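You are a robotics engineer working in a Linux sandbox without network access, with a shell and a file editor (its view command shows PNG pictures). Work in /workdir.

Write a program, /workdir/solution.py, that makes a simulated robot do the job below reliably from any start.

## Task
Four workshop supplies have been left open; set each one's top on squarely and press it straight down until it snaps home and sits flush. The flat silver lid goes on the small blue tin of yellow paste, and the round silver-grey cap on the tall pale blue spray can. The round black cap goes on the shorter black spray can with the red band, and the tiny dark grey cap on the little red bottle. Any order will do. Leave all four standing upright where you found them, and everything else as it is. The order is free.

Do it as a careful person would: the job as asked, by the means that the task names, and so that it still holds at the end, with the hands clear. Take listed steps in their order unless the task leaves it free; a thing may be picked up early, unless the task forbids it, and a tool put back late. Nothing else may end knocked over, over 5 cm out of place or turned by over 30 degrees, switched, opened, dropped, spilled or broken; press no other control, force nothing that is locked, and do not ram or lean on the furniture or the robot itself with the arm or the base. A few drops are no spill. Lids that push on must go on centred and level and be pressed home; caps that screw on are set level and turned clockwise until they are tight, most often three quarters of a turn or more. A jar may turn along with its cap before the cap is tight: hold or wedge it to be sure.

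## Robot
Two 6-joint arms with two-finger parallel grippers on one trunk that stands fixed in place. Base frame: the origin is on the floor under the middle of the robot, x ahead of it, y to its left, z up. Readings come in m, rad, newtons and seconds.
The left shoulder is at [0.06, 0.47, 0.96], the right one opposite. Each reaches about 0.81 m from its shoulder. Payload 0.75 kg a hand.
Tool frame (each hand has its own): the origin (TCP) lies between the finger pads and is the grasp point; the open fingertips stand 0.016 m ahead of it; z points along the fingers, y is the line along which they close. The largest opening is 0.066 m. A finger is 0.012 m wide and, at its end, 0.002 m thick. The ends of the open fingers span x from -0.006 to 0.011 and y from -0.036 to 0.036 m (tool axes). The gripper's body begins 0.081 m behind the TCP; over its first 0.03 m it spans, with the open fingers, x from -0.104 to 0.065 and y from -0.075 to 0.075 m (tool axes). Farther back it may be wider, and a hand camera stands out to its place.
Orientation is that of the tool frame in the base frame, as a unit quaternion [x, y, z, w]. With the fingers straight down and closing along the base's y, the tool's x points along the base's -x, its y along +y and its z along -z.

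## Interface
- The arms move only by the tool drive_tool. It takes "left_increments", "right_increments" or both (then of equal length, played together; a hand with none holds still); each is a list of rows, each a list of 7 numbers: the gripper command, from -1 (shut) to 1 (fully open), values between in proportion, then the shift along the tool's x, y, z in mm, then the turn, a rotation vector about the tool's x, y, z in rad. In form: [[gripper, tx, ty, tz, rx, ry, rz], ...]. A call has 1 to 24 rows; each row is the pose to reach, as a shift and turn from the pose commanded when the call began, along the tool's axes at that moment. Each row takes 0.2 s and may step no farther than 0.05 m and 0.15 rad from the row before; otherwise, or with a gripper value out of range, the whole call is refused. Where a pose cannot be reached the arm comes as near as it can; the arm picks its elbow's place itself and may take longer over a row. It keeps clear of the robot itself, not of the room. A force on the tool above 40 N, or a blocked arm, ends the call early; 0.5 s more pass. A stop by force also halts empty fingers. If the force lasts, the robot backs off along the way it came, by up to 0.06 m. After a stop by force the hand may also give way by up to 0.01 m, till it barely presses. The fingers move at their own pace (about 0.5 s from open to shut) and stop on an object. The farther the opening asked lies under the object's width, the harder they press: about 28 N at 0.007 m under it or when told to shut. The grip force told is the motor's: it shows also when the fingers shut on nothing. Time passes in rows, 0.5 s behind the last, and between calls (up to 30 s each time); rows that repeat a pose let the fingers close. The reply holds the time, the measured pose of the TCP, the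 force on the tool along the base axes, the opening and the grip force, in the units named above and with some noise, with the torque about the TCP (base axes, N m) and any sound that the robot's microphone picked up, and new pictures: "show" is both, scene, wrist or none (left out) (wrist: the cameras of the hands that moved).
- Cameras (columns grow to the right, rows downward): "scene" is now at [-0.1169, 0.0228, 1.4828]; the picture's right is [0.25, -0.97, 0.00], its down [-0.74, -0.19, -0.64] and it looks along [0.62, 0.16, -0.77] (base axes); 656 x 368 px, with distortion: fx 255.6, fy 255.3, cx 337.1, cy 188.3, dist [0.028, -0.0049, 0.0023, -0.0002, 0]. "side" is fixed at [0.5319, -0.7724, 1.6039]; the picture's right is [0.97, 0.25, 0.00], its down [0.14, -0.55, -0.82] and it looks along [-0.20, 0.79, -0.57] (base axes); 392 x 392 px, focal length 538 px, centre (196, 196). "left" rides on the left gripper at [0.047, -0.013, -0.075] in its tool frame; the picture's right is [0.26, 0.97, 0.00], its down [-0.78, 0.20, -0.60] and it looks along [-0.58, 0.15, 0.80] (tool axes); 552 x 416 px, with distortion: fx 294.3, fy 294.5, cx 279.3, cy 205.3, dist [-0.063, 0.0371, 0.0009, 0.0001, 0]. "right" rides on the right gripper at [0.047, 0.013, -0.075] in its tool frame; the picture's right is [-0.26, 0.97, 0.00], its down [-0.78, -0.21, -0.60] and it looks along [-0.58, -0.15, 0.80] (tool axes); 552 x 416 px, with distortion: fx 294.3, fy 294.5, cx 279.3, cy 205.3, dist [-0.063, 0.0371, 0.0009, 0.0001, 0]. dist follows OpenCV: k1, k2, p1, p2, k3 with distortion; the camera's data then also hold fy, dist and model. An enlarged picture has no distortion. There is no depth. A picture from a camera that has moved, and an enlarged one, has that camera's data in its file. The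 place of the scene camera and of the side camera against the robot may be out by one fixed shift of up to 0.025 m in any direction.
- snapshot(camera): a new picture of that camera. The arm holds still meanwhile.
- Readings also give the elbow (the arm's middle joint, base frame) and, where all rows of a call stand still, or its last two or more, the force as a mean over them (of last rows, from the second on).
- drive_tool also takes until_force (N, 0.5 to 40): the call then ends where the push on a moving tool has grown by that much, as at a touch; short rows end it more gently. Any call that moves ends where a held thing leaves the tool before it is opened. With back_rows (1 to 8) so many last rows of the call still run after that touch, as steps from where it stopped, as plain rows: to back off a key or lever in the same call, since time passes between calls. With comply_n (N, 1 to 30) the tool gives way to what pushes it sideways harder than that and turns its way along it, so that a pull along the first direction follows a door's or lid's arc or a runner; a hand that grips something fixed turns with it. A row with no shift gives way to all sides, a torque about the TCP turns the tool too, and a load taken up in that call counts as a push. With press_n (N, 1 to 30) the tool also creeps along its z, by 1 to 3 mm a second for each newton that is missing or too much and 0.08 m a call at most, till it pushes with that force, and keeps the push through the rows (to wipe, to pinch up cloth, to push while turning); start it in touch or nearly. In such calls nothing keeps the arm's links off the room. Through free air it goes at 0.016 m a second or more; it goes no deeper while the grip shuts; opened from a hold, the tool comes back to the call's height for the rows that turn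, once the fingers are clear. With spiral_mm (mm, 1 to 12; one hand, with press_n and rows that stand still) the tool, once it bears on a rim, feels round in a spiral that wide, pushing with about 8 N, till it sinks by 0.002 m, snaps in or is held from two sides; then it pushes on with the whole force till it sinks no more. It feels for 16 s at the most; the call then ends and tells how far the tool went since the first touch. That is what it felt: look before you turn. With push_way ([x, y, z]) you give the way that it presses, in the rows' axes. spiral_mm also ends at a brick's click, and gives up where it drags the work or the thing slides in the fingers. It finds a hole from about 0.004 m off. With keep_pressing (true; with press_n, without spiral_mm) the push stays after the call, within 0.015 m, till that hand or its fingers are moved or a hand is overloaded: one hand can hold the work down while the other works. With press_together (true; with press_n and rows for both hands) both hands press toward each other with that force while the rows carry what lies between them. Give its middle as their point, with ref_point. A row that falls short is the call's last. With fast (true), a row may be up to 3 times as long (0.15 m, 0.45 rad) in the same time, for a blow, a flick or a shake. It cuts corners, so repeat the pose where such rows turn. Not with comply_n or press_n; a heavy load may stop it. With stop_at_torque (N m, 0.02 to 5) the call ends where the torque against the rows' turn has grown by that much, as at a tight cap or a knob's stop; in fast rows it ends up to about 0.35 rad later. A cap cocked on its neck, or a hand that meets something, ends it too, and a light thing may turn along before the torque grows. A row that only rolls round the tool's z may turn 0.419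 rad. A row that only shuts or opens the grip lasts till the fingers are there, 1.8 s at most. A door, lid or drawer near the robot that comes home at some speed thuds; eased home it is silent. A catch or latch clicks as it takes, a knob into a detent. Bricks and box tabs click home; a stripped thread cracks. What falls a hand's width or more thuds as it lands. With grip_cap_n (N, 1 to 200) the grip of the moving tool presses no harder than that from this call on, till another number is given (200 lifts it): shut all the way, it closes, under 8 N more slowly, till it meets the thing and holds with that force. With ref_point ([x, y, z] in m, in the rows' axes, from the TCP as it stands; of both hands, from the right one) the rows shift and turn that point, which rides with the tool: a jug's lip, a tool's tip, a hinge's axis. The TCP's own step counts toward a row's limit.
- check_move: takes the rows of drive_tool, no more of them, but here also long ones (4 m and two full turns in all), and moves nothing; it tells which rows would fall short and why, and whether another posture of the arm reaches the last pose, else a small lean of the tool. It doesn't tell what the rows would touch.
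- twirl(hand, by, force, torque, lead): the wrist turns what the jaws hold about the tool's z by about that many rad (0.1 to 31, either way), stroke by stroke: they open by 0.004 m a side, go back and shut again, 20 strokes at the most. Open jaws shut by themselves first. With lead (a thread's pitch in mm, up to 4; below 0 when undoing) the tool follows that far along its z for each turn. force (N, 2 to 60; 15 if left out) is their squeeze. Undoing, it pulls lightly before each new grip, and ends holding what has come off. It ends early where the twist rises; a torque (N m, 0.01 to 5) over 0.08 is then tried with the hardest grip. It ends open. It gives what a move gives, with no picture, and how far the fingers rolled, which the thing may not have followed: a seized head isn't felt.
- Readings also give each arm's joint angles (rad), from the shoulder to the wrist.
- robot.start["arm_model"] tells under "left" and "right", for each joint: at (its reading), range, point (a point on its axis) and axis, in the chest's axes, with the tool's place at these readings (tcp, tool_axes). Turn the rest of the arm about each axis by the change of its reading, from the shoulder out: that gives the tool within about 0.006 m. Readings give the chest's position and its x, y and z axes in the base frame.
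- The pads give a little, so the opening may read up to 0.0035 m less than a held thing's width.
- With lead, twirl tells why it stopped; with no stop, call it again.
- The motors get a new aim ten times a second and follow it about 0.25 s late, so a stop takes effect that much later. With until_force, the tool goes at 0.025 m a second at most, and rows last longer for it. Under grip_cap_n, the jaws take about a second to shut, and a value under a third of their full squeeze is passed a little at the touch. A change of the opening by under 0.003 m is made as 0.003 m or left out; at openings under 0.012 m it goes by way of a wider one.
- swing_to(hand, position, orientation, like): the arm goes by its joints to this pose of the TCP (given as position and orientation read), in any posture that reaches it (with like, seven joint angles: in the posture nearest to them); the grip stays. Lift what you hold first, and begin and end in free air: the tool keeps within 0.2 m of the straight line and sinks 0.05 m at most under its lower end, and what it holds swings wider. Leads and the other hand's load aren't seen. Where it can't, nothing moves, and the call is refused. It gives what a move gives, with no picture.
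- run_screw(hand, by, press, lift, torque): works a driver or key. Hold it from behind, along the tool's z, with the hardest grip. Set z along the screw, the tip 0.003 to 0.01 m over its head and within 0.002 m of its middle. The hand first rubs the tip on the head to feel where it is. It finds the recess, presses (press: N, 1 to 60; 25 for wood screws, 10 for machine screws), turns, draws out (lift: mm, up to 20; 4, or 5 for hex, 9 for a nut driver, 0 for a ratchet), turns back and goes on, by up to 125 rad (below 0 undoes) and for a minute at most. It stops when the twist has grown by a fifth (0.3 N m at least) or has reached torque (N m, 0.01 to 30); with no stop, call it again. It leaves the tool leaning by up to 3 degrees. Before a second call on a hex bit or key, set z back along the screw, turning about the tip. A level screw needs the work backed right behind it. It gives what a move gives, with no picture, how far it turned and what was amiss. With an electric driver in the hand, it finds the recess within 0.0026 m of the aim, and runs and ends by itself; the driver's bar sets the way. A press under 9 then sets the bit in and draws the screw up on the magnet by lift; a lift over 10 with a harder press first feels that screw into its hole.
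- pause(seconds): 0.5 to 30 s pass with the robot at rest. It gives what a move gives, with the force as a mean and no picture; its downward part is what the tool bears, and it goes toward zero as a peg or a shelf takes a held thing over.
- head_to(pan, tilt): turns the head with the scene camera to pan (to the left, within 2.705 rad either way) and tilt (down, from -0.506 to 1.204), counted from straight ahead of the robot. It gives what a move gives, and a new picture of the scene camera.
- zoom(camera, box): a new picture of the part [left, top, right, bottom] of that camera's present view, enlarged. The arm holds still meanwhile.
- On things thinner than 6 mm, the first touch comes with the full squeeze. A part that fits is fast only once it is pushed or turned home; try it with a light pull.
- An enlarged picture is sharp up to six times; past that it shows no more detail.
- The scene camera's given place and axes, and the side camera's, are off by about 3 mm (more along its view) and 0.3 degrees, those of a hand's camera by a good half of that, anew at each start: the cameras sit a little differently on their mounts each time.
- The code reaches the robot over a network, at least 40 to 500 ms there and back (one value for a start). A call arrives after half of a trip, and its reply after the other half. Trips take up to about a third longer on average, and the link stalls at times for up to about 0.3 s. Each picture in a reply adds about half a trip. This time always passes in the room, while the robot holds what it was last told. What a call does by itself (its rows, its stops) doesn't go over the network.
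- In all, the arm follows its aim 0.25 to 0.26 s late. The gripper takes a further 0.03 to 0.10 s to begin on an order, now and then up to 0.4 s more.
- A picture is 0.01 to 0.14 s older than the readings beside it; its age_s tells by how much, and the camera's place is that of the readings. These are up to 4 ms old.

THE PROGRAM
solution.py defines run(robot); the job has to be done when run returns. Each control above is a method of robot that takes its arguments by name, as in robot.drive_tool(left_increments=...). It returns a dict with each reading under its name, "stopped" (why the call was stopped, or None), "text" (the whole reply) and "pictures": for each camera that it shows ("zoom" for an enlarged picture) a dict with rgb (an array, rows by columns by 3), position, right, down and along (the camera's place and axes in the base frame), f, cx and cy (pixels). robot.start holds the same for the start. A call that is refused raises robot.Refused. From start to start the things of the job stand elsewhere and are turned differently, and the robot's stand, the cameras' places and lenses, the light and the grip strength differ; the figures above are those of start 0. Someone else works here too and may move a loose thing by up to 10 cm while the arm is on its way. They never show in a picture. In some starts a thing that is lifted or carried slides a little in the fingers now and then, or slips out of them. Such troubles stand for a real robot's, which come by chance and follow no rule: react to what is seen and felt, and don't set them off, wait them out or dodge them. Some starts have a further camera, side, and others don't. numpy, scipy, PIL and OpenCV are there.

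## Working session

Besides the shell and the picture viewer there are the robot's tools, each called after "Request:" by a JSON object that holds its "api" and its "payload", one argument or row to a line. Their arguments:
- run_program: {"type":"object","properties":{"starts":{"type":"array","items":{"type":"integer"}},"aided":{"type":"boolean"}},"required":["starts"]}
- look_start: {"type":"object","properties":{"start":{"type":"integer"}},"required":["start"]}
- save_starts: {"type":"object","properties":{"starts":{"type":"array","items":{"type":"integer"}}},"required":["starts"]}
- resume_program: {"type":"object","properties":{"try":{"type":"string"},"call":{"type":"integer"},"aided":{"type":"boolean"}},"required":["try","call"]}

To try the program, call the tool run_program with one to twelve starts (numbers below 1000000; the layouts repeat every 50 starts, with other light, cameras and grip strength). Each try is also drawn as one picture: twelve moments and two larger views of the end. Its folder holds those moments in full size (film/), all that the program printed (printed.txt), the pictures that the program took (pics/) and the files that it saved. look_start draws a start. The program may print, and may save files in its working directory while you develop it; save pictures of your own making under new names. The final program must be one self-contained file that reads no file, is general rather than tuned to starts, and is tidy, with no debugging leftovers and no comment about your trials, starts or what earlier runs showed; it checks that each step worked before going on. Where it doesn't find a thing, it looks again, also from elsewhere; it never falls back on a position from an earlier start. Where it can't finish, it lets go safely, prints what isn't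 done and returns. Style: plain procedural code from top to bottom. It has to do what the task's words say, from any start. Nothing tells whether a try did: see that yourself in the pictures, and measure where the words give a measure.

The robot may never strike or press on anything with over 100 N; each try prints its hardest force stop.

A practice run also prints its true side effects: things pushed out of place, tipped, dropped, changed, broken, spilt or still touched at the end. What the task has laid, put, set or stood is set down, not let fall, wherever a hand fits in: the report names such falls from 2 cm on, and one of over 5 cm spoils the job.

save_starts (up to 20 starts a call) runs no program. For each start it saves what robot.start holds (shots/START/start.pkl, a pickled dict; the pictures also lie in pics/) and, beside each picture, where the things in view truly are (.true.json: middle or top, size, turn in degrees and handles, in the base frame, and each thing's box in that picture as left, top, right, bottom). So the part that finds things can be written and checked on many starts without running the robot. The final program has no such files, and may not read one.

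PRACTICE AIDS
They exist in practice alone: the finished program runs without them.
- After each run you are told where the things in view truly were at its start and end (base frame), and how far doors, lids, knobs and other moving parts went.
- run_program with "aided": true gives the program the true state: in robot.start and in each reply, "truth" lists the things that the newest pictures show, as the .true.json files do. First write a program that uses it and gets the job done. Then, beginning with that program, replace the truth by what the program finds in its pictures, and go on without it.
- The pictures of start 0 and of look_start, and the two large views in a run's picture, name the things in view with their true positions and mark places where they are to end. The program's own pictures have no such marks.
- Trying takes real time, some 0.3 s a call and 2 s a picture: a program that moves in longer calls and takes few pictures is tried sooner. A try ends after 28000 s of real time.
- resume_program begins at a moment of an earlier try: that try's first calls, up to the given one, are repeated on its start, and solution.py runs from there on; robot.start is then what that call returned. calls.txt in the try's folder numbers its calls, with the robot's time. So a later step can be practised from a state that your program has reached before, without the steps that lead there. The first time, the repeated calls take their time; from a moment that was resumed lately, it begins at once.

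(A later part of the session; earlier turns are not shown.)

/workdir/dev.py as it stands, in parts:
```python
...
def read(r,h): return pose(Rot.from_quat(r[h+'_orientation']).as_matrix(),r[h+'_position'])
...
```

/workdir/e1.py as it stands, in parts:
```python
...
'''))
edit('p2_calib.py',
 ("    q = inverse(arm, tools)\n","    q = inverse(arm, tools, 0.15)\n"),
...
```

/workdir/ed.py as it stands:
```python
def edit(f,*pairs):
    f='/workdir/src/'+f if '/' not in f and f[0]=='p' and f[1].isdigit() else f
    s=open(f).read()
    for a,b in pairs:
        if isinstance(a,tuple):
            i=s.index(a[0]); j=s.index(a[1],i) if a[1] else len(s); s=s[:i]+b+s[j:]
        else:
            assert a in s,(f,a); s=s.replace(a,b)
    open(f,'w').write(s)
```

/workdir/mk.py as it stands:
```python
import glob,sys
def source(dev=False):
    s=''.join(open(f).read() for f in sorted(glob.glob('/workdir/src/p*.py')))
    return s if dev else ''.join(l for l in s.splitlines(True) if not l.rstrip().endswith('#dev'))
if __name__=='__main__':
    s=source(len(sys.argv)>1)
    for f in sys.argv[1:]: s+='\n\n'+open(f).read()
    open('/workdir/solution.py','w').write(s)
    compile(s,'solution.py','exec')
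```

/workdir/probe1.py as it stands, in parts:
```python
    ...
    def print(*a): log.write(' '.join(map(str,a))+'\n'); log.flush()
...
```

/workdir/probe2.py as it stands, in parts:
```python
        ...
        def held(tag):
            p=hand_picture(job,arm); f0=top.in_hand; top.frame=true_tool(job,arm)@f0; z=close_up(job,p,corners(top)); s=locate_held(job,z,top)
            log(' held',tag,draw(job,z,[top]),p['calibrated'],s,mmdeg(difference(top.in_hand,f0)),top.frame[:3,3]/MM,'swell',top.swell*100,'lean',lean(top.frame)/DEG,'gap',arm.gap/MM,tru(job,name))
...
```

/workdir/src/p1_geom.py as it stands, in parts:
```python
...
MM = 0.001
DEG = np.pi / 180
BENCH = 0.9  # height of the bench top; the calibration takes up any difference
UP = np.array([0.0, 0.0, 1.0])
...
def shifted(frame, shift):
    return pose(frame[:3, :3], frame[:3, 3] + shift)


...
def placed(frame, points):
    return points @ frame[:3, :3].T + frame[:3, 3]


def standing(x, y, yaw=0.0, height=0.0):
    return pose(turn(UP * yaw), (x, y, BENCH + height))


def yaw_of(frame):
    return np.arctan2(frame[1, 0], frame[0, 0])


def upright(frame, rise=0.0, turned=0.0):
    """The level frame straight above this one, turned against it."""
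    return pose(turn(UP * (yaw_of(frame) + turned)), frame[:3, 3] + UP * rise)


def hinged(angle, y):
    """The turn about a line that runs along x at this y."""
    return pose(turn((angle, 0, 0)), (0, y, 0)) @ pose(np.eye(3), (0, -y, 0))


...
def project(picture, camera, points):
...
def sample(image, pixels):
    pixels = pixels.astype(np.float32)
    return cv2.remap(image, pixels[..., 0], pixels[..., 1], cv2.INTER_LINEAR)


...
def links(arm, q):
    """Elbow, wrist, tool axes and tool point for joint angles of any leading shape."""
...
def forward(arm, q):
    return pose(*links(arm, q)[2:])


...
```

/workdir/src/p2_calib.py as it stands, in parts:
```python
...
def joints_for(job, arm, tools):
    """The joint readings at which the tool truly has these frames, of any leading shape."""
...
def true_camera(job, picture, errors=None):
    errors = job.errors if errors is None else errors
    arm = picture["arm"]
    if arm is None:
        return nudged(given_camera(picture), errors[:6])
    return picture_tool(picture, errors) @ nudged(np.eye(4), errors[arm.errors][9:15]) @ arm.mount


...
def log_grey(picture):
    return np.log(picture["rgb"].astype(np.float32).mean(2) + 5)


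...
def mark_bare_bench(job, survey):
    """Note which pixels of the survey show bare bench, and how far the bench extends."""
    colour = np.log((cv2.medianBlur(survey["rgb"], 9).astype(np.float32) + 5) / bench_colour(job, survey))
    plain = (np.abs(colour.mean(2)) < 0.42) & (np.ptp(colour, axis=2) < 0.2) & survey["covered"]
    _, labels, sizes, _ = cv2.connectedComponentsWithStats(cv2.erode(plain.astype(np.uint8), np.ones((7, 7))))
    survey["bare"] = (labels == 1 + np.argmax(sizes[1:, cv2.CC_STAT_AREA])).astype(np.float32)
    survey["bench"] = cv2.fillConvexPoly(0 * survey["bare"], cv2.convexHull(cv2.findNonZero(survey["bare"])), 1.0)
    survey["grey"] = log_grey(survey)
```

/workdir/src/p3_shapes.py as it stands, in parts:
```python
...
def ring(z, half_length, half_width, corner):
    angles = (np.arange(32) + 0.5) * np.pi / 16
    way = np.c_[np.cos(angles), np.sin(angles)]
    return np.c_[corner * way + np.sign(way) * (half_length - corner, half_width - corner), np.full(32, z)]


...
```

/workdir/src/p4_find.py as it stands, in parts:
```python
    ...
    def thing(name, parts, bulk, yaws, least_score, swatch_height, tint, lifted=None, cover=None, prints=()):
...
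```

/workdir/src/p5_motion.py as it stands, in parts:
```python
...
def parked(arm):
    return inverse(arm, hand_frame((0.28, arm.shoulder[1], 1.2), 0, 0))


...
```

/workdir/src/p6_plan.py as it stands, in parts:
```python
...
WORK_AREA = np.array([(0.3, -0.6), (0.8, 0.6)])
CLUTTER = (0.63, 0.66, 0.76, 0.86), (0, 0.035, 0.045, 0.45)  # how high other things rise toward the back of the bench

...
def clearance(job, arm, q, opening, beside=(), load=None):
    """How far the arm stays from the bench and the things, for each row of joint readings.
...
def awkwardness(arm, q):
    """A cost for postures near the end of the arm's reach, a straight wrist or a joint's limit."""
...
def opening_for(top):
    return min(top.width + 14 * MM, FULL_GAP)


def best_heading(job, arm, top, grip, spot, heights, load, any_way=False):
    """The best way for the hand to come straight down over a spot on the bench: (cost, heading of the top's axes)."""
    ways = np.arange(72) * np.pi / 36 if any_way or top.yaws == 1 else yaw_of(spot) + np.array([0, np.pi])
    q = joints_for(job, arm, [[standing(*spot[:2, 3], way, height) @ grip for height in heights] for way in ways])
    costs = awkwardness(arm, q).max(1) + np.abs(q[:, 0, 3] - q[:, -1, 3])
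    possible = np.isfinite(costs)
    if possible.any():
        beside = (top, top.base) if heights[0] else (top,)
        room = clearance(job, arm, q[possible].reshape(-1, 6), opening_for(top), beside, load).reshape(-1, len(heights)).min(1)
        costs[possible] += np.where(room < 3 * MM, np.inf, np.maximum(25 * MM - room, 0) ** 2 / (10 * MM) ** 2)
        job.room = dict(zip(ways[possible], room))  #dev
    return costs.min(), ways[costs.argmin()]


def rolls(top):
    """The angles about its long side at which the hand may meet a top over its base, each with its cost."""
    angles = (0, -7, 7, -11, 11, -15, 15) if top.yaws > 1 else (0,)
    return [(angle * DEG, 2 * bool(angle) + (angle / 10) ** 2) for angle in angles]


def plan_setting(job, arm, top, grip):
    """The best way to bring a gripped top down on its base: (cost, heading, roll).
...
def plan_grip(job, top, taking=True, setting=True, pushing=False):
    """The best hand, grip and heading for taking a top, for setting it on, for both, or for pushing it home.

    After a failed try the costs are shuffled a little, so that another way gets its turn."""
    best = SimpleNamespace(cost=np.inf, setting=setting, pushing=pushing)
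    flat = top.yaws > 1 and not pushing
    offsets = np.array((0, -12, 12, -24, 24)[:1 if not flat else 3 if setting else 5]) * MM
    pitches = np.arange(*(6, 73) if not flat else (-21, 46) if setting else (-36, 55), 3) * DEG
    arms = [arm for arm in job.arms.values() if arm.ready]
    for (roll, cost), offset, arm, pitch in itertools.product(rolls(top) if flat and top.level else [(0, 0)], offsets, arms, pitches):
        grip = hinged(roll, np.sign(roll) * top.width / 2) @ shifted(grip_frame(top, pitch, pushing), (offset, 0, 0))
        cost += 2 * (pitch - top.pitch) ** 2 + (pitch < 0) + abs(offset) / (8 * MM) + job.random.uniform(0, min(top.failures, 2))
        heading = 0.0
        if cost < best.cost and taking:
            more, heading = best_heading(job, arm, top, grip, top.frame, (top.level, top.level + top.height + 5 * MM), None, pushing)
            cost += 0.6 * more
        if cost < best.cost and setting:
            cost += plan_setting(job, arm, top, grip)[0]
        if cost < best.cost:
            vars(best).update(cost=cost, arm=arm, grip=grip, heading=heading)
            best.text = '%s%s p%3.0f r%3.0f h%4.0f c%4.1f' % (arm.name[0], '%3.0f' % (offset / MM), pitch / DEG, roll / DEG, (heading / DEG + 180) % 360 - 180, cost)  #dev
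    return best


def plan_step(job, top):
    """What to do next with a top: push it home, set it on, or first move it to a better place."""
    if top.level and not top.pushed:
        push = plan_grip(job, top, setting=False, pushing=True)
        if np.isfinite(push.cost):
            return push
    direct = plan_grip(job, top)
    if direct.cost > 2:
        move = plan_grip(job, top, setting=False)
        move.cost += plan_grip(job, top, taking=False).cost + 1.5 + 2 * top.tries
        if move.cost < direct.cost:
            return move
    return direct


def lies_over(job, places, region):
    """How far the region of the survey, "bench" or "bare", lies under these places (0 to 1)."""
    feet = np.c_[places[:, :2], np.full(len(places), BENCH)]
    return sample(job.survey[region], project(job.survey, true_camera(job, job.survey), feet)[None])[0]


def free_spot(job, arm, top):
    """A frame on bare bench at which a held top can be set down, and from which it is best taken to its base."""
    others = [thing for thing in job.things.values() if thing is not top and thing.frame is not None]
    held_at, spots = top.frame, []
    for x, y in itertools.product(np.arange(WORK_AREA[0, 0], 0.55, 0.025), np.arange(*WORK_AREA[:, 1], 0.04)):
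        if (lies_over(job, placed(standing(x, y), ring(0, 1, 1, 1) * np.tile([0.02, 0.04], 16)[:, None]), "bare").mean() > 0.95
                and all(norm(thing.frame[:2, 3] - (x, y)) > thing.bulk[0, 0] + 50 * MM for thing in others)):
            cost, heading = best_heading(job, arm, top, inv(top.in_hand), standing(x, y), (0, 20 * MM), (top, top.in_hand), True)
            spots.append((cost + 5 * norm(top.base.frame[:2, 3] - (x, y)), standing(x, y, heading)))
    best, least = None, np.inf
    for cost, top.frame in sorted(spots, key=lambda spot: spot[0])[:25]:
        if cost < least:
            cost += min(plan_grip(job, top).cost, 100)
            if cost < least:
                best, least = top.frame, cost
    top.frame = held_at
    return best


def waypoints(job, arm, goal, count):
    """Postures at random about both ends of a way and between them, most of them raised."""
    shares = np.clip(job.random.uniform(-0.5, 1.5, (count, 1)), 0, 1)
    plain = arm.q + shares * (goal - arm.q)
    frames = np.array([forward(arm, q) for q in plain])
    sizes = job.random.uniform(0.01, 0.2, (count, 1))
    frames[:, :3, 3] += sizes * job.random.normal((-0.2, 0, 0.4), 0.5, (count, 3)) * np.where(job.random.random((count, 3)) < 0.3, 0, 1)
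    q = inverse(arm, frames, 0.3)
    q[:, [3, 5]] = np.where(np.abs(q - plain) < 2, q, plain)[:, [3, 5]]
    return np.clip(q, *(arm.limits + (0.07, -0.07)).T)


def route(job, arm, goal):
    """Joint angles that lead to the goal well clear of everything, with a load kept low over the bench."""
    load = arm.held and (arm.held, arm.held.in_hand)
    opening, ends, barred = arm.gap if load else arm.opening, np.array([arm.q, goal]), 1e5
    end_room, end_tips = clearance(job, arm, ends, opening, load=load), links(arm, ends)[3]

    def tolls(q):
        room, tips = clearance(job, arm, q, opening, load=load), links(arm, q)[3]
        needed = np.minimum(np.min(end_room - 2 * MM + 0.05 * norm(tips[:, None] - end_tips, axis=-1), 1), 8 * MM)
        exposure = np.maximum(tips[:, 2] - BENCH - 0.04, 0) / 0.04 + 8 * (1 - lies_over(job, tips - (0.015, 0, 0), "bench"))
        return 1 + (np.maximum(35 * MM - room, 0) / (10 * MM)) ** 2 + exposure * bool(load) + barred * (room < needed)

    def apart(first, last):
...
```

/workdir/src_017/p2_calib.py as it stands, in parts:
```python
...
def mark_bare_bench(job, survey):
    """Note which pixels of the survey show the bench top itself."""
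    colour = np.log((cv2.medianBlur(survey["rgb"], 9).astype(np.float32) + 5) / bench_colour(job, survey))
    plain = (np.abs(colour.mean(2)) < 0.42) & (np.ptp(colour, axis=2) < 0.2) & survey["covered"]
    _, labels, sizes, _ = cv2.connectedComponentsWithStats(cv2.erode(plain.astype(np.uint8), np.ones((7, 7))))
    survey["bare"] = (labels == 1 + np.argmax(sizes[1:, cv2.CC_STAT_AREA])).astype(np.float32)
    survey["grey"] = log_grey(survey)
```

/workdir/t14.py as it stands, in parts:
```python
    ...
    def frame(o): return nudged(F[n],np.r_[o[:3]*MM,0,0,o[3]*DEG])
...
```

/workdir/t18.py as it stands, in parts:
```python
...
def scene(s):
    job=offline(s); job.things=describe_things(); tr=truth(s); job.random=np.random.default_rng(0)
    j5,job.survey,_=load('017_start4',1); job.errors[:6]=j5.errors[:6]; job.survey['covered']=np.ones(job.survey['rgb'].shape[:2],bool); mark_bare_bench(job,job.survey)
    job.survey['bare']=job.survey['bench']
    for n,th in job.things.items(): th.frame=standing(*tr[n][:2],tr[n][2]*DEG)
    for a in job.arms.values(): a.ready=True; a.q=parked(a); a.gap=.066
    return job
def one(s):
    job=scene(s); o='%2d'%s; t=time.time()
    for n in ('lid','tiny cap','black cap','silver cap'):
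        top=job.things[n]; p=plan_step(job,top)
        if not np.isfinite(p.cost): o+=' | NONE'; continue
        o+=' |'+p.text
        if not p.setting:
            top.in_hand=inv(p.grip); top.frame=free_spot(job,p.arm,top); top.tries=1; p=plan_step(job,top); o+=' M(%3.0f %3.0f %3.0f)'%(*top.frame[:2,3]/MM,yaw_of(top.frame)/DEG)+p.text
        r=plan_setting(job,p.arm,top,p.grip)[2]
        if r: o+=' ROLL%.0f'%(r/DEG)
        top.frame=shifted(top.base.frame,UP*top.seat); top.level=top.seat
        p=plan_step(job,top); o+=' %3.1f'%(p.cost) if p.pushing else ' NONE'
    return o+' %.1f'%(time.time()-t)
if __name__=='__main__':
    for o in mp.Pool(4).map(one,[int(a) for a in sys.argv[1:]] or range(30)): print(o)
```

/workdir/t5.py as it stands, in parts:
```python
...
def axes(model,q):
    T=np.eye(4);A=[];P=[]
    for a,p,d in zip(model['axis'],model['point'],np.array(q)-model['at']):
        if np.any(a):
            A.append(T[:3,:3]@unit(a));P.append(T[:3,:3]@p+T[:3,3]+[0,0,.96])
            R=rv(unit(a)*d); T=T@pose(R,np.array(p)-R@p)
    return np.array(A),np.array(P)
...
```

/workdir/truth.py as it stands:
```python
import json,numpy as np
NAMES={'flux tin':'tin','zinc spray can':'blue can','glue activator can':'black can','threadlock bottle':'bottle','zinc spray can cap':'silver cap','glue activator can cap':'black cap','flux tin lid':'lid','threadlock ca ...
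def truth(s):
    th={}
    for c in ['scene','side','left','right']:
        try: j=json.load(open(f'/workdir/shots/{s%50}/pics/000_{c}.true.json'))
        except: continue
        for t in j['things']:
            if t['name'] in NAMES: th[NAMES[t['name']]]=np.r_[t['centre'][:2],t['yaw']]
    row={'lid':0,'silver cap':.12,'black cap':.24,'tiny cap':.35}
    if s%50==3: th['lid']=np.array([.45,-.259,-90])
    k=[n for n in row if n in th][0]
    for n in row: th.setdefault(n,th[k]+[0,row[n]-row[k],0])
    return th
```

View /workdir/v/a.png

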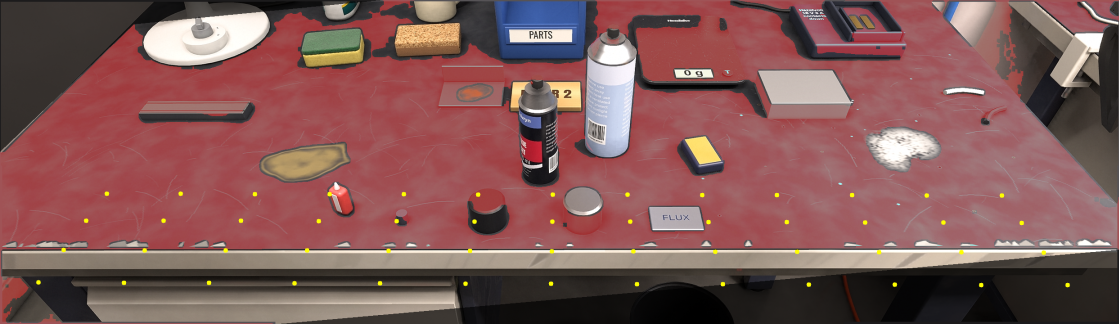

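```bash
cd /workdir && python - <<'EOF'
from ed import edit
edit('p2_calib.py',
 ('''    survey["bench"] = cv2.fillConvexPoly(0 * survey["bare"], cv2.convexHull(cv2.findNonZero(survey["bare"])), 1.0)
    survey["grey"] = log_grey(survey)''','''    survey["grey"] = log_grey(survey)


def is_bare(job, places):
    """How far the survey shows bare bench at these x and y (0 to 1)."""
    feet = np.c_[places, np.full(len(places), BENCH)]
    return sample(job.survey["bare"], project(job.survey, true_camera(job, job.survey), feet)[None])[0]


def bench_front(job):
    ys = np.linspace(-0.4, 0.4, 81)
    return next((x for x in np.arange(0.3, 0.5, 0.005) if is_bare(job, np.c_[np.full_like(ys, x), ys]).mean() > 0.5), 0.5)'''),
 ('"""Note which pixels of the survey show bare bench, and how far the bench extends."""','"""Note which pixels of the survey show the bench top itself."""'))
edit('p6_plan.py',
 (("def lies_over","def free_spot"),""),
 ('''np.arange(WORK_AREA[0, 0], 0.55, 0.025)''','np.arange(bench_front(job) + 0.045, 0.56, 0.025)'),
 ('(lies_over(job, placed(standing(x, y), ring(0, 1, 1, 1) * np.tile([0.02, 0.04], 16)[:, None]), "bare").mean() > 0.95',
  '(is_bare(job, (x, y) + ring(0, 1, 1, 1)[:, :2] * np.tile([0.015, 0.035], 16)[:, None]).mean() > 0.9'),
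 ('8 * (1 - lies_over(job, tips - (0.015, 0, 0), "bench"))','8 * (tips[:, 0] < front + 0.02)'),
 ("end_room, end_tips = clearance(job, arm, ends, opening, load=load), links(arm, ends)[3]","end_room, end_tips, front = clearance(job, arm, ends, opening, load=load), links(arm, ends)[3], bench_front(job)"),
 (".cost + 1.5 + 2 * top.tries",".cost + 3 + 2 * top.tries"),("if direct.cost > 2:","if direct.cost > 3:"))
s=open('t18.py').read().replace("    job.survey['bare']=job.survey['bench']\n","    b=job.survey['bare']; job.survey['bare']=cv2.morphologyEx(b,cv2.MORPH_CLOSE,np.ones((1,151)))\n").replace('Pool(4)','Pool(2)'); open('t18.py','w').write(s)
EOF
cat > t36.py <<'EOF'
from t18 import *
def describe(job,arm,vias):
    load=arm.held and (arm.held,arm.held.in_hand); qs=np.vstack([np.linspace(a,b,40) for a,b in zip([arm.q,*vias],vias)])
    room=clearance(job,arm,qs,arm.gap if load else arm.opening,load=load); tips=links(arm,qs)[3]; o='%s room%3.0f/%3.0f'%(job.dbg.replace('legs','L'),room.min()/MM,min(room[0],room[-1])/MM)
    if load:
        tilt=max(np.arccos(np.clip((forward(arm,q)@load[1])[2,2],-1,1)) for q in qs)
        o+=' z%3.0f x%3.0f t%2.0f'%((tips[:,2].max()-BENCH)/MM,tips[:,0].min()/MM,tilt/DEG)
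    return o
def one(s):
    job=scene(s); out=[]
    for n in ('lid','tiny cap','black cap','silver cap'):
        top=job.things[n]; p=plan_step(job,top); arm=p.arm; t=time.time(); o='%2d %-4s'%(s,n[:4])
        if not p.setting:
            top.in_hand=inv(p.grip); top.frame=free_spot(job,p.arm,top); top.tries=1; p=plan_step(job,top); arm=p.arm
        t=time.time()
        try:
            arm.q=parked(arm); arm.opening=opening_for(top); turned=p.heading-yaw_of(top.frame)
            v=route(job,arm,joints_for(job,arm,upright(top.frame,top.height+15*MM,turned)@p.grip)); o+=' | '+describe(job,arm,v)
            arm.q=joints_for(job,arm,upright(top.frame,20*MM,turned)@p.grip); arm.held=top; top.in_hand=inv(p.grip); arm.gap=top.width
            c,h,r=plan_setting(job,arm,top,p.grip); g=hinged(r,-np.sign(r)*top.width/2)@p.grip; turned=h-yaw_of(top.base.frame)
            v=route(job,arm,joints_for(job,arm,upright(top.base.frame,top.base.height+top.hover+6*MM,turned)@g)); o+=' | '+describe(job,arm,v)
            arm.held=None; top.frame=shifted(top.base.frame,UP*top.seat); top.level=top.seat
            arm.q=joints_for(job,arm,upright(top.base.frame,top.seat+top.height+8*MM,turned)@g)
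            v=route(job,arm,parked(arm)); o+=' | '+describe(job,arm,v)
        except Trouble as e: o+=' '+str(e); arm.held=None
        out.append(o+' %.1fs'%(time.time()-t))
    return '\n'.join(out)
if __name__=='__main__':
    for o in mp.Pool(2).map(one,[int(a) for a in sys.argv[1:]] or range(30)): print(o)
EOF
export OMP_NUM_THREADS=1 OPENBLAS_NUM_THREADS=1; python t36.py 0 2 4 5 9 17 20 22 23 24
```

```text
 0 lid  | 0.80 n10 L2 room 16/ 16 | 1.48 n85 L4 room 20/ 20 z 87 x400 t24 | 0.90 n19 L2 room  9/  9 0.3s
 0 tiny | 0.56 n8 L2 room 22/ 22 | 1.00 n42 L2 room 20/ 20 z 95 x401 t 0 | 0.52 n4 L2 room 15/ 15 0.1s
 0 blac | 0.55 n1 L1 room 33/ 33 | 2.58 n191 L3 room 12/ 15 z211 x398 t 0 | 0.57 n14 L2 room 27/ 27 0.4s
 0 silv | 0.77 n85 L2 room 33/ 33 | 2.89 n228 L4 room 15/ 15 z260 x394 t17 | 0.75 n30 L2 room 26/ 26 0.7s
 2 lid  | 0.93 n18 L2 room 16/ 16 | 0.71 n57 L2 room 12/ 12 z 75 x434 t 8 | 0.92 n37 L2 room  9/  9 0.2s
 2 tiny | 0.52 n8 L2 room 22/ 22 | 1.28 n85 L3 room 12/ 12 z120 x448 t 2 | 0.91 n20 L2 room 11/ 12 0.3s
 2 blac | 0.48 n1 L1 room 33/ 33 | 1.83 n360 L3 room 12/ 15 z211 x445 t 0 | 0.52 n14 L2 room 27/ 27 0.7s
 2 silv | 0.63 n1 L1 room 33/ 33 | 2.32 n345 L4 room 15/ 15 z261 x444 t17 | 0.62 n28 L2 room 26/ 26 1.1s
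 4 lid  | 0.78 n12 L2 room 16/ 16 | 0.72 n136 L2 room 20/ 20 z 70 x450 t 7 | 0.80 n20 L2 room  9/  9 0.6s
 4 tiny | 0.65 n6 L2 room 22/ 22 | 0.50 n61 L2 room 19/ 20 z 94 x451 t 0 | 0.60 n6 L2 room 15/ 15 0.2s
 4 blac | 0.67 n1 L1 room 33/ 33 | 1.97 n274 L3 room 13/ 15 z212 x453 t18 | 0.78 n22 L2 room 26/ 26 0.8s
 4 silv | 0.77 n39 L1 room 33/ 33 | 2.44 n269 L4 room 15/ 15 z268 x443 t15 | 0.76 n28 L2 room 26/ 26 0.9s
 5 lid  | 0.67 n6 L2 room 16/ 16 | 11.41 n1082 L5 room-31/-30 z149 x477 t21 | 7.16 n361 L4 room-29/-28 6.6s
 5 tiny | 0.52 n8 L2 room 22/ 22 | 0.90 n55 L2 room 20/ 20 z 94 x401 t 0 | 0.61 n6 L2 room 15/ 15 0.1s
 5 blac | 0.54 n1 L1 room 33/ 33 | 2.68 n116 L3 room  9/ 15 z211 x399 t16 | 0.63 n12 L2 room 27/ 27 0.3s
 5 silv | 0.99 n201 L2 room 25/ 29 | 3.66 n228 L4 room 15/ 15 z259 x397 t 0 | 0.74 n30 L2 room 26/ 26 0.8s
 9 lid  | 0.83 n14 L2 room 14/ 14 | 3.06 n133 L4 room  6/  6 z125 x400 t20 | 1.37 n122 L4 room  6/  6 0.7s
 9 tiny | 0.66 n14 L2 room 22/ 22 | 1.18 n260 L2 room 13/ 20 z 94 x400 t 0 | 0.70 n10 L2 room 15/ 15 0.4s
 9 blac | 0.77 n103 L2 room 33/ 33 | 3.31 n216 L4 room 15/ 15 z227 x397 t11 | 0.69 n24 L2 room 27/ 27 0.8s
 9 silv | 0.69 n79 L2 room 33/ 33 | 2.62 n150 L3 room 15/ 15 z270 x399 t 0 | 0.54 n24 L2 room 27/ 27 0.4s
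17 lid  | 0.74 n6 L2 room 16/ 16 | 0.66 n14 L2 room 20/ 20 z 72 x465 t 7 | 0.96 n24 L2 room  1/  1 0.1s
17 tiny | 0.65 n10 L2 room 22/ 22 | 0.61 n42 L2 room 19/ 20 z 94 x465 t 0 | 0.69 n10 L2 room 15/ 15 0.2s
17 blac | 0.72 n7 L1 room 33/ 33 | 2.01 n360 L3 room 15/ 15 z251 x460 t12 | 0.71 n18 L2 room 26/ 26 1.0s
17 silv | 0.78 n33 L1 room 33/ 33 | 2.37 n360 L3 room 12/ 15 z244 x458 t14 | 0.83 n36 L2 room 26/ 26 1.0s
20 lid  | 0.79 n6 L2 room 16/ 16 | 0.93 n85 L3 room  9/  9 z 96 x500 t 1 | 1.25 n28 L2 room -9/ -9 0.2s
20 tiny | 0.63 n8 L2 room 22/ 22 | 0.51 n44 L2 room 19/ 20 z 94 x475 t 0 | 0.58 n14 L2 room 15/ 15 0.1s
20 blac | 0.65 n1 L1 room 33/ 33 | 2.08 n244 L3 room 15/ 15 z250 x503 t21 | 0.73 n16 L2 room 26/ 26 0.6s
20 silv | 0.86 n103 L1 room 42/ 42 | 2.47 n360 L3 room 15/ 15 z280 x490 t13 | 0.77 n17 L1 room 35/ 35 1.0s
22 lid  | 0.74 n8 L2 room 16/ 16 | 0.52 n14 L2 room 20/ 20 z 74 x447 t11 | 0.86 n22 L2 room  7/  7 0.1s
22 tiny | 0.63 n10 L2 room 22/ 22 | 0.60 n26 L2 room 17/ 20 z 94 x451 t 0 | 0.57 n14 L2 room 15/ 15 0.1s
22 blac | 0.69 n1 L1 room 33/ 33 | 2.07 n360 L3 room 15/ 15 z251 x446 t13 | 0.68 n18 L2 room 26/ 26 0.9s
22 silv | 0.73 n1 L1 room 31/ 31 | 2.73 n360 L3 room 12/ 15 z244 x452 t25 | 0.81 n32 L2 room 26/ 26 0.9s
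23 lid  | 0.66 n8 L2 room 16/ 16 | 1.22 n124 L3 room 19/ 20 z 73 x400 t 6 | 0.62 n14 L2 room  9/  9 0.3s
23 tiny | 0.75 n10 L2 room 22/ 22 | 1.81 n55 L1 room 17/ 20 z 94 x363 t 0 | 0.66 n20 L2 room 15/ 15 0.2s
23 blac | 0.77 n73 L2 room 33/ 33 | 3.17 n112 L3 room 15/ 15 z263 x394 t29 | 0.72 n18 L2 room 26/ 26 0.5s
23 silv | 0.65 n89 L2 room 33/ 33 | 3.35 n194 L3 room 10/ 15 z244 x398 t14 | 0.60 n24 L2 room 27/ 27 0.6s
24 lid  | 0.80 n10 L2 room 16/ 16 | 0.52 n16 L2 room 20/ 20 z 70 x508 t 4 | 0.75 n15 L2 room  9/  9 0.1s
24 tiny | 0.68 n8 L2 room 21/ 21 | 1.01 n43 L3 room 19/ 20 z 94 x511 t17 | 0.78 n6 L2 room 15/ 15 0.2s
24 blac | 0.71 n16 L2 room 26/ 26 | 2.02 n307 L3 room 13/ 15 z212 x511 t15 | 0.73 n18 L2 room 26/ 26 0.8s
24 silv | 0.95 n16 L2 room 11/ 11 | 2.79 n360 L3 room 14/ 15 z254 x503 t22 | 0.78 n15 L1 room 35/ 35 1.0s
```

```bash
cd /workdir && cat > t37.py <<'EOF'
from t18 import *
for s in (5,20):
    job=scene(s); top=job.things['lid']; print({n:(t.frame[:2,3]/MM).round().tolist()+[round(yaw_of(t.frame)/DEG)] for n,t in job.things.items()})
    p=plan_step(job,top); print(p.text,p.setting)
    if not p.setting:
        top.in_hand=inv(p.grip); top.frame=free_spot(job,p.arm,top); top.tries=1; p=plan_step(job,top); print(top.frame[:2,3],p.text,p.setting)
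    print(plan_setting(job,p.arm,top,p.grip))
EOF
python t37.py
```

```text
{'blue can': [468.0, -15.0, -107], 'black can': [511.0, 131.0, 31], 'tin': [481.0, -118.0, -48], 'bottle': [500.0, 294.0, -15], 'silver cap': [400.0, 115.0, -90], 'black cap': [400.0, 235.0, -90], 'lid': [400.0, -5.0, -90], 'tiny cap': [400.0, 345.0, -90]}
l-24 p 33 r  0 h -90 c 4.6 False
[0.48 0.36] l  0 p 39 r  0 h-150 c 0.6 False
(np.float64(inf), np.float64(-0.8377580409572782), -0.2617993877991494)
{'blue can': [623.0, -16.0, -136], 'black can': [664.0, 155.0, 84], 'tin': [694.0, -187.0, -121], 'bottle': [474.0, 306.0, 175], 'silver cap': [500.0, 9.0, -90], 'black cap': [500.0, 129.0, -90], 'lid': [500.0, -111.0, -90], 'tiny cap': [500.0, 239.0, -90]}
r-12 p 45 r  0 h  90 c 4.1 True
(np.float64(1.975782093997332), np.float64(1.0297442586766543), 0.0)
```

```bash
cd /workdir && python - <<'EOF'
from ed import edit
edit('p6_plan.py',
 (("def best_heading(","def rolls("),'''def heading_costs(job, arm, top, grip, place, ways, heights, load):
    """What it costs the hand to come straight down over a place, for each way that the top's axes may head."""
    q = joints_for(job, arm, [[standing(*place, way, height) @ grip for height in heights] for way in ways])
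    costs = awkwardness(arm, q).max(1) + np.abs(q[:, 0, 3] - q[:, -1, 3])
    possible = np.isfinite(costs)
    if possible.any():
        beside = (top, top.base) if heights[0] else (top,)
        room = clearance(job, arm, q[possible].reshape(-1, 6), opening_for(top), beside, load).reshape(-1, len(heights)).min(1)
        costs[possible] += np.where(room < 3 * MM, np.inf, np.maximum(25 * MM - room, 0) ** 2 / (10 * MM) ** 2)
    return costs


def best_heading(job, arm, top, grip, spot, heights, load=None, any_way=False):
    ways = ALL_WAYS if any_way or top.yaws == 1 else yaw_of(spot) + np.array([0, np.pi])
    costs = heading_costs(job, arm, top, grip, spot[:2, 3], ways, heights, load)
    return costs.min(), ways[costs.argmin()]


'''),
 ("CLUTTER = ","ALL_WAYS = np.arange(72) * np.pi / 36\nCLUTTER = "),
 ("5 * MM), None, pushing)","5 * MM), any_way=pushing)"),
 (("def free_spot(","def waypoints("),'''def free_spot(job, arm, top):
    """A frame on bare bench at which a held top can be set down, and from which it is best taken to its base."""
    others = [thing for thing in job.things.values() if thing is not top and thing.frame is not None]
    ideal, best, least = plan_grip(job, top, taking=False), None, np.inf
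    for place in itertools.product(np.arange(bench_front(job) + 0.045, 0.58, 0.025), np.arange(*WORK_AREA[:, 1], 0.03)):
        if (is_bare(job, place + ring(0, 1, 1, 1)[:, :2] * np.tile([0.015, 0.035], 16)[:, None]).mean() > 0.9
                and all(norm(thing.frame[:2, 3] - place) > thing.bulk[0, 0] + 50 * MM for thing in others)):
            heights, load = (0, top.height + 8 * MM), (top, top.in_hand)
            costs = heading_costs(job, arm, top, inv(top.in_hand), place, ALL_WAYS, heights, load) + 5 * norm(top.frame[:2, 3] - place)
            if costs.min() < least and np.isfinite(ideal.cost):
                again = np.minimum(heading_costs(job, ideal.arm, top, ideal.grip, place, ALL_WAYS, heights, load), 30)
                costs += np.minimum(again, np.roll(again, len(again) // 2)) if top.yaws > 1 else again.min()
            if costs.min() < least:
                best, least = standing(*place, ALL_WAYS[costs.argmin()]), costs.min()
    return best


'''),
 ('''        needed = np.minimum(np.min(end_room - 2 * MM + 0.05 * norm(tips[:, None] - end_tips, axis=-1), 1), 8 * MM)''',
  '''        away = norm(tips[:, None] - end_tips, axis=-1)
        needed = np.minimum(np.minimum(np.maximum(end_room, 0) + 0.05 * away, end_room + 0.4 * away).min(1) - 2 * MM, 8 * MM)'''))
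s=open('t18.py').read().replace("    for n,th in job.things.items(): th.frame","    shift=tr['lid'][0]-.45; job.errors[0]+=shift\n    for n,th in job.things.items(): th.frame"); open('t18.py','w').write(s)
EOF
export OMP_NUM_THREADS=1 OPENBLAS_NUM_THREADS=1; python t37.py; time python t36.py > o.txt; wc -l o.txt; grep -E "lid|no clear" o.txt
```

```text
{'blue can': [468.0, -15.0, -107], 'black can': [511.0, 131.0, 31], 'tin': [481.0, -118.0, -48], 'bottle': [500.0, 294.0, -15], 'silver cap': [400.0, 115.0, -90], 'black cap': [400.0, 235.0, -90], 'lid': [400.0, -5.0, -90], 'tiny cap': [400.0, 345.0, -90]}
l-24 p 33 r  0 h -90 c 4.6 False
[ 0.4  -0.15] r  0 p 30 r  0 h -55 c 2.0 True
(np.float64(1.4802222947031654), np.float64(2.3038346126325147), 0.0)
{'blue can': [623.0, -16.0, -136], 'black can': [664.0, 155.0, 84], 'tin': [694.0, -187.0, -121], 'bottle': [474.0, 306.0, 175], 'silver cap': [500.0, 9.0, -90], 'black cap': [500.0, 129.0, -90], 'lid': [500.0, -111.0, -90], 'tiny cap': [500.0, 239.0, -90]}
r-12 p 45 r  0 h  90 c 4.1 True
(np.float64(1.975782093997332), np.float64(1.0297442586766543), 0.0)
120 o.txt
 0 lid  | 0.80 n10 L2 room 16/ 16 | 0.97 n191 L3 room 20/ 20 z 85 x397 t25 | 0.90 n19 L2 room  9/  9 0.8s
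 1 lid  | 0.82 n12 L2 room 16/ 16 | 0.51 n13 L2 room 20/ 20 z 70 x466 t 3 | 0.79 n18 L2 room  9/  9 0.1s
 2 lid  | 0.93 n18 L2 room 16/ 16 | 0.71 n57 L2 room 12/ 12 z 75 x434 t 8 | 0.92 n37 L2 room  9/  9 0.2s
 3 lid  | 0.66 n8 L2 room 16/ 16 | 0.86 n30 L3 room 15/ 15 z 88 x450 t 9 | 0.84 n15 L2 room  9/  9 0.2s
 4 lid  | 0.78 n12 L2 room 16/ 16 | 0.72 n136 L2 room 20/ 20 z 70 x450 t 7 | 0.80 n20 L2 room  9/  9 0.5s
 5 lid  | 0.77 n10 L2 room 16/ 16 | 1.21 n360 L4 room 20/ 20 z 93 x399 t38 | 0.88 n10 L2 room  9/  9 1.7s
 6 lid  | 0.78 n12 L2 room 16/ 16 | 0.48 n31 L2 room 20/ 20 z 70 x399 t 1 | 0.81 n17 L2 room  9/  9 0.1s
 7 lid  | 0.65 n8 L2 room 16/ 16 | 0.49 n42 L2 room 20/ 20 z 71 x450 t 1 | 0.81 n15 L2 room  9/  9 0.2s
 8 lid  | 0.88 n15 L2 room 16/ 16 | 0.53 n26 L2 room 20/ 20 z 70 x400 t 1 | 0.85 n19 L2 room  9/  9 0.1s
 9 lid  | 0.83 n14 L2 room 14/ 14 | 1.79 n33 L4 room  6/  6 z110 x400 t21 | 1.37 n122 L4 room  6/  6 0.4s
10 lid  | 0.90 n19 L2 room 16/ 16 | 0.68 n83 L3 room 20/ 20 z 71 x400 t 5 | 0.92 n128 L2 room  9/  9 0.5s
11 lid  | 0.71 n8 L2 room 16/ 16 | 1.24 n279 L4 room 17/ 17 z 91 x400 t35 | 0.95 n17 L2 room  9/  9 1.1s
12 lid  | 0.72 n10 L2 room 16/ 16 | 0.62 n50 L2 room 20/ 20 z 70 x400 t 6 | 0.63 n16 L2 room  9/  9 0.2s
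13 lid  | 0.78 n12 L2 room 16/ 16 | 0.44 n27 L2 room 20/ 20 z 71 x447 t 0 | 0.74 n15 L2 room  9/  9 0.1s
14 lid  | 0.74 n8 L2 room 16/ 16 | 0.86 n14 L3 room 15/ 15 z 78 x450 t 8 | 0.84 n19 L2 room  9/  9 0.1s
15 lid  | 0.78 n12 L2 room 16/ 16 | 0.98 n30 L3 room  4/  4 z 73 x372 t10 | 0.83 n18 L2 room  9/  9 0.2s
16 lid  | 0.84 n15 L2 room 16/ 16 | 0.49 n15 L2 room 20/ 20 z 69 x400 t 2 | 0.84 n15 L2 room  9/  9 0.1s
17 lid  | 0.74 n6 L2 room 16/ 16 | 0.66 n14 L2 room 20/ 20 z 72 x465 t 7 | 0.96 n24 L2 room  1/  1 0.1s
18 lid  | 0.84 n12 L2 room 16/ 16 | 0.67 n113 L3 room 20/ 20 z 85 x449 t10 | 0.90 n19 L2 room  9/  9 0.4s
19 lid  | 0.75 n10 L2 room 16/ 16 | 0.80 n110 L3 room 20/ 20 z 71 x400 t12 | 0.79 n20 L2 room  9/  9 0.5s
20 lid  | 0.79 n6 L2 room 16/ 16 | 0.93 n85 L3 room  9/  9 z 96 x500 t 1 | 1.25 n28 L2 room -9/ -9 0.2s
21 lid  | 0.83 n12 L2 room 16/ 16 | 0.51 n24 L2 room 20/ 20 z 70 x400 t 0 | 0.87 n19 L2 room  9/  9 0.1s
22 lid  | 0.74 n8 L2 room 16/ 16 | 0.52 n14 L2 room 20/ 20 z 74 x447 t11 | 0.86 n22 L2 room  7/  7 0.1s
23 lid  | 0.66 n8 L2 room 16/ 16 | 0.62 n114 L2 room 20/ 20 z 70 x400 t 6 | 0.62 n14 L2 room  9/  9 0.4s
24 lid  | 0.80 n10 L2 room 16/ 16 | 0.52 n14 L2 room 20/ 20 z 70 x508 t 4 | 0.75 n15 L2 room  9/  9 0.1s
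25 lid  | 0.77 n10 L2 room 16/ 16 | 0.62 n96 L3 room 20/ 20 z 70 x450 t 6 | 0.84 n20 L2 room  9/  9 0.3s
26 lid  | 0.77 n12 L2 room 16/ 16 | 0.90 n110 L3 room 20/ 20 z 72 x400 t16 | 0.84 n19 L2 room  9/  9 0.5s
27 lid  | 0.73 n8 L2 room 16/ 16 | 0.70 n72 L3 room 20/ 20 z 70 x460 t 7 | 0.81 n19 L2 room  9/  9 0.2s
28 lid  | 0.74 n8 L2 room 15/ 15 | 0.55 n19 L2 room  7/  7 z 70 x450 t 2 | 0.77 n15 L2 room  9/  9 0.1s
29 lid  | 0.62 n8 L2 room 16/ 16 | 0.43 n41 L2 room 20/ 20 z 70 x400 t 0 | 0.72 n15 L2 room  9/  9 0.2s
real	0m49.947s
user	1m35.354s
sys	0m0.371s
```

```bash
cd /workdir && python - <<'EOF'
from ed import edit
edit('p6_plan.py',
 ('''    frames = np.array([forward(arm, q) for q in plain])
''','''    frames = np.array([upright(forward(arm, q) @ arm.held.in_hand) @ inv(arm.held.in_hand) if arm.held else forward(arm, q) for q in plain])
'''),
 ('"""Postures at random about both ends of a way and between them, most of them raised."""','"""Postures at random about both ends of a way and between them, most of them raised, with a load level."""'),
 ("        room, tips = clearance(job, arm, q, opening, load=load), links(arm, q)[3]\n","        room, (_, _, axes, tips) = clearance(job, arm, q, opening, load=load), links(arm, q)\n"),
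 ('''        exposure = np.maximum(tips[:, 2] - BENCH - 0.04, 0) / 0.04 + 8 * (tips[:, 0] < front + 0.02)
        return 1 + (np.maximum(35 * MM - room, 0) / (10 * MM)) ** 2 + exposure * bool(load) + barred * (room < needed)''',
 '''        toll = 1 + (np.maximum(35 * MM - room, 0) / (10 * MM)) ** 2 + barred * (room < needed)
        if load:
            toll += np.maximum(tips[:, 2] - BENCH - 0.04, 0) / 0.04 + 8 * (tips[:, 0] < front + 0.02) + 30 * (1 - axes[:, 2] @ load[1][:3, 2])
        return toll'''),
 ("with a load kept low over the bench","with a load kept level and low over the bench"))
EOF
export OMP_NUM_THREADS=1 OPENBLAS_NUM_THREADS=1; python t36.py 0 5 9 11 | cut -c1-110; python mk.py dev_log.py; python -m pyflakes solution.py 2>&1 | head
```

```text
 0 lid  | 0.80 n10 L2 room 16/ 16 | 1.04 n283 L4 room 20/ 20 z 87 x400 t 5 | 0.90 n19 L2 room  9/  9 1.1s
 0 tiny | 0.56 n8 L2 room 22/ 22 | 0.60 n48 L2 room 17/ 20 z 94 x401 t 0 | 0.52 n4 L2 room 15/ 15 0.1s
 0 blac | 0.55 n1 L1 room 33/ 33 | 1.74 n360 L3 room 15/ 15 z235 x398 t 0 | 0.57 n14 L2 room 27/ 27 0.6s
 0 silv | 0.77 n85 L2 room 33/ 33 | 2.48 n360 L4 room 15/ 15 z260 x394 t 7 | 0.75 n30 L2 room 26/ 26 1.2s
 5 lid  | 0.77 n10 L2 room 16/ 16 | 1.65 n360 L3 room 16/ 20 z 95 x399 t21 | 0.88 n10 L2 room  9/  9 1.6s
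 5 tiny | 0.52 n8 L2 room 22/ 22 | 0.60 n68 L2 room 17/ 20 z 94 x401 t 0 | 0.61 n8 L2 room 15/ 15 0.2s
 5 blac | 0.54 n1 L1 room 33/ 33 | 2.09 n291 L3 room 15/ 15 z242 x399 t 7 | 0.64 n18 L2 room 27/ 27 0.9s
 5 silv | 1.01 n246 L2 room 29/ 29 | 2.12 n203 L3 room 15/ 15 z264 x397 t 0 | 0.74 n20 L2 room 26/ 26 0.9s
 9 lid  | 0.83 n14 L2 room 14/ 14 | 1.90 n39 L3 room  6/  6 z116 x400 t 7 | 1.37 n122 L4 room  6/  6 0.4s
 9 tiny | 0.66 n14 L2 room 22/ 22 | 0.52 n78 L2 room 20/ 20 z 94 x400 t 0 | 0.70 n10 L2 room 15/ 15 0.2s
 9 blac | 0.77 n103 L2 room 33/ 33 | 2.05 n334 L3 room 15/ 15 z252 x388 t 6 | 0.69 n24 L2 room 27/ 27 1.1s
 9 silv | 0.69 n79 L2 room 33/ 33 | 2.22 n360 L3 room 15/ 15 z270 x399 t 0 | 0.54 n24 L2 room 27/ 27 0.7s
11 lid  | 0.71 n8 L2 room 16/ 16 | 1.57 n360 L4 room 17/ 17 z107 x400 t16 | 0.95 n17 L2 room  9/  9 1.5s
11 tiny | 0.65 n8 L2 room 22/ 22 | 0.69 n28 L2 room 18/ 20 z 94 x401 t 0 | 0.60 n6 L2 room 15/ 15 0.1s
11 blac | 0.71 n15 L1 room 33/ 33 | 1.92 n248 L3 room 12/ 15 z211 x396 t10 | 0.69 n16 L2 room 26/ 26 0.7s
11 silv | 0.85 n43 L2 room 31/ 31 | 2.45 n236 L3 room 15/ 15 z268 x403 t 7 | 0.82 n42 L2 room 26/ 26 0.9s
python3.13: No module named pyflakes
```

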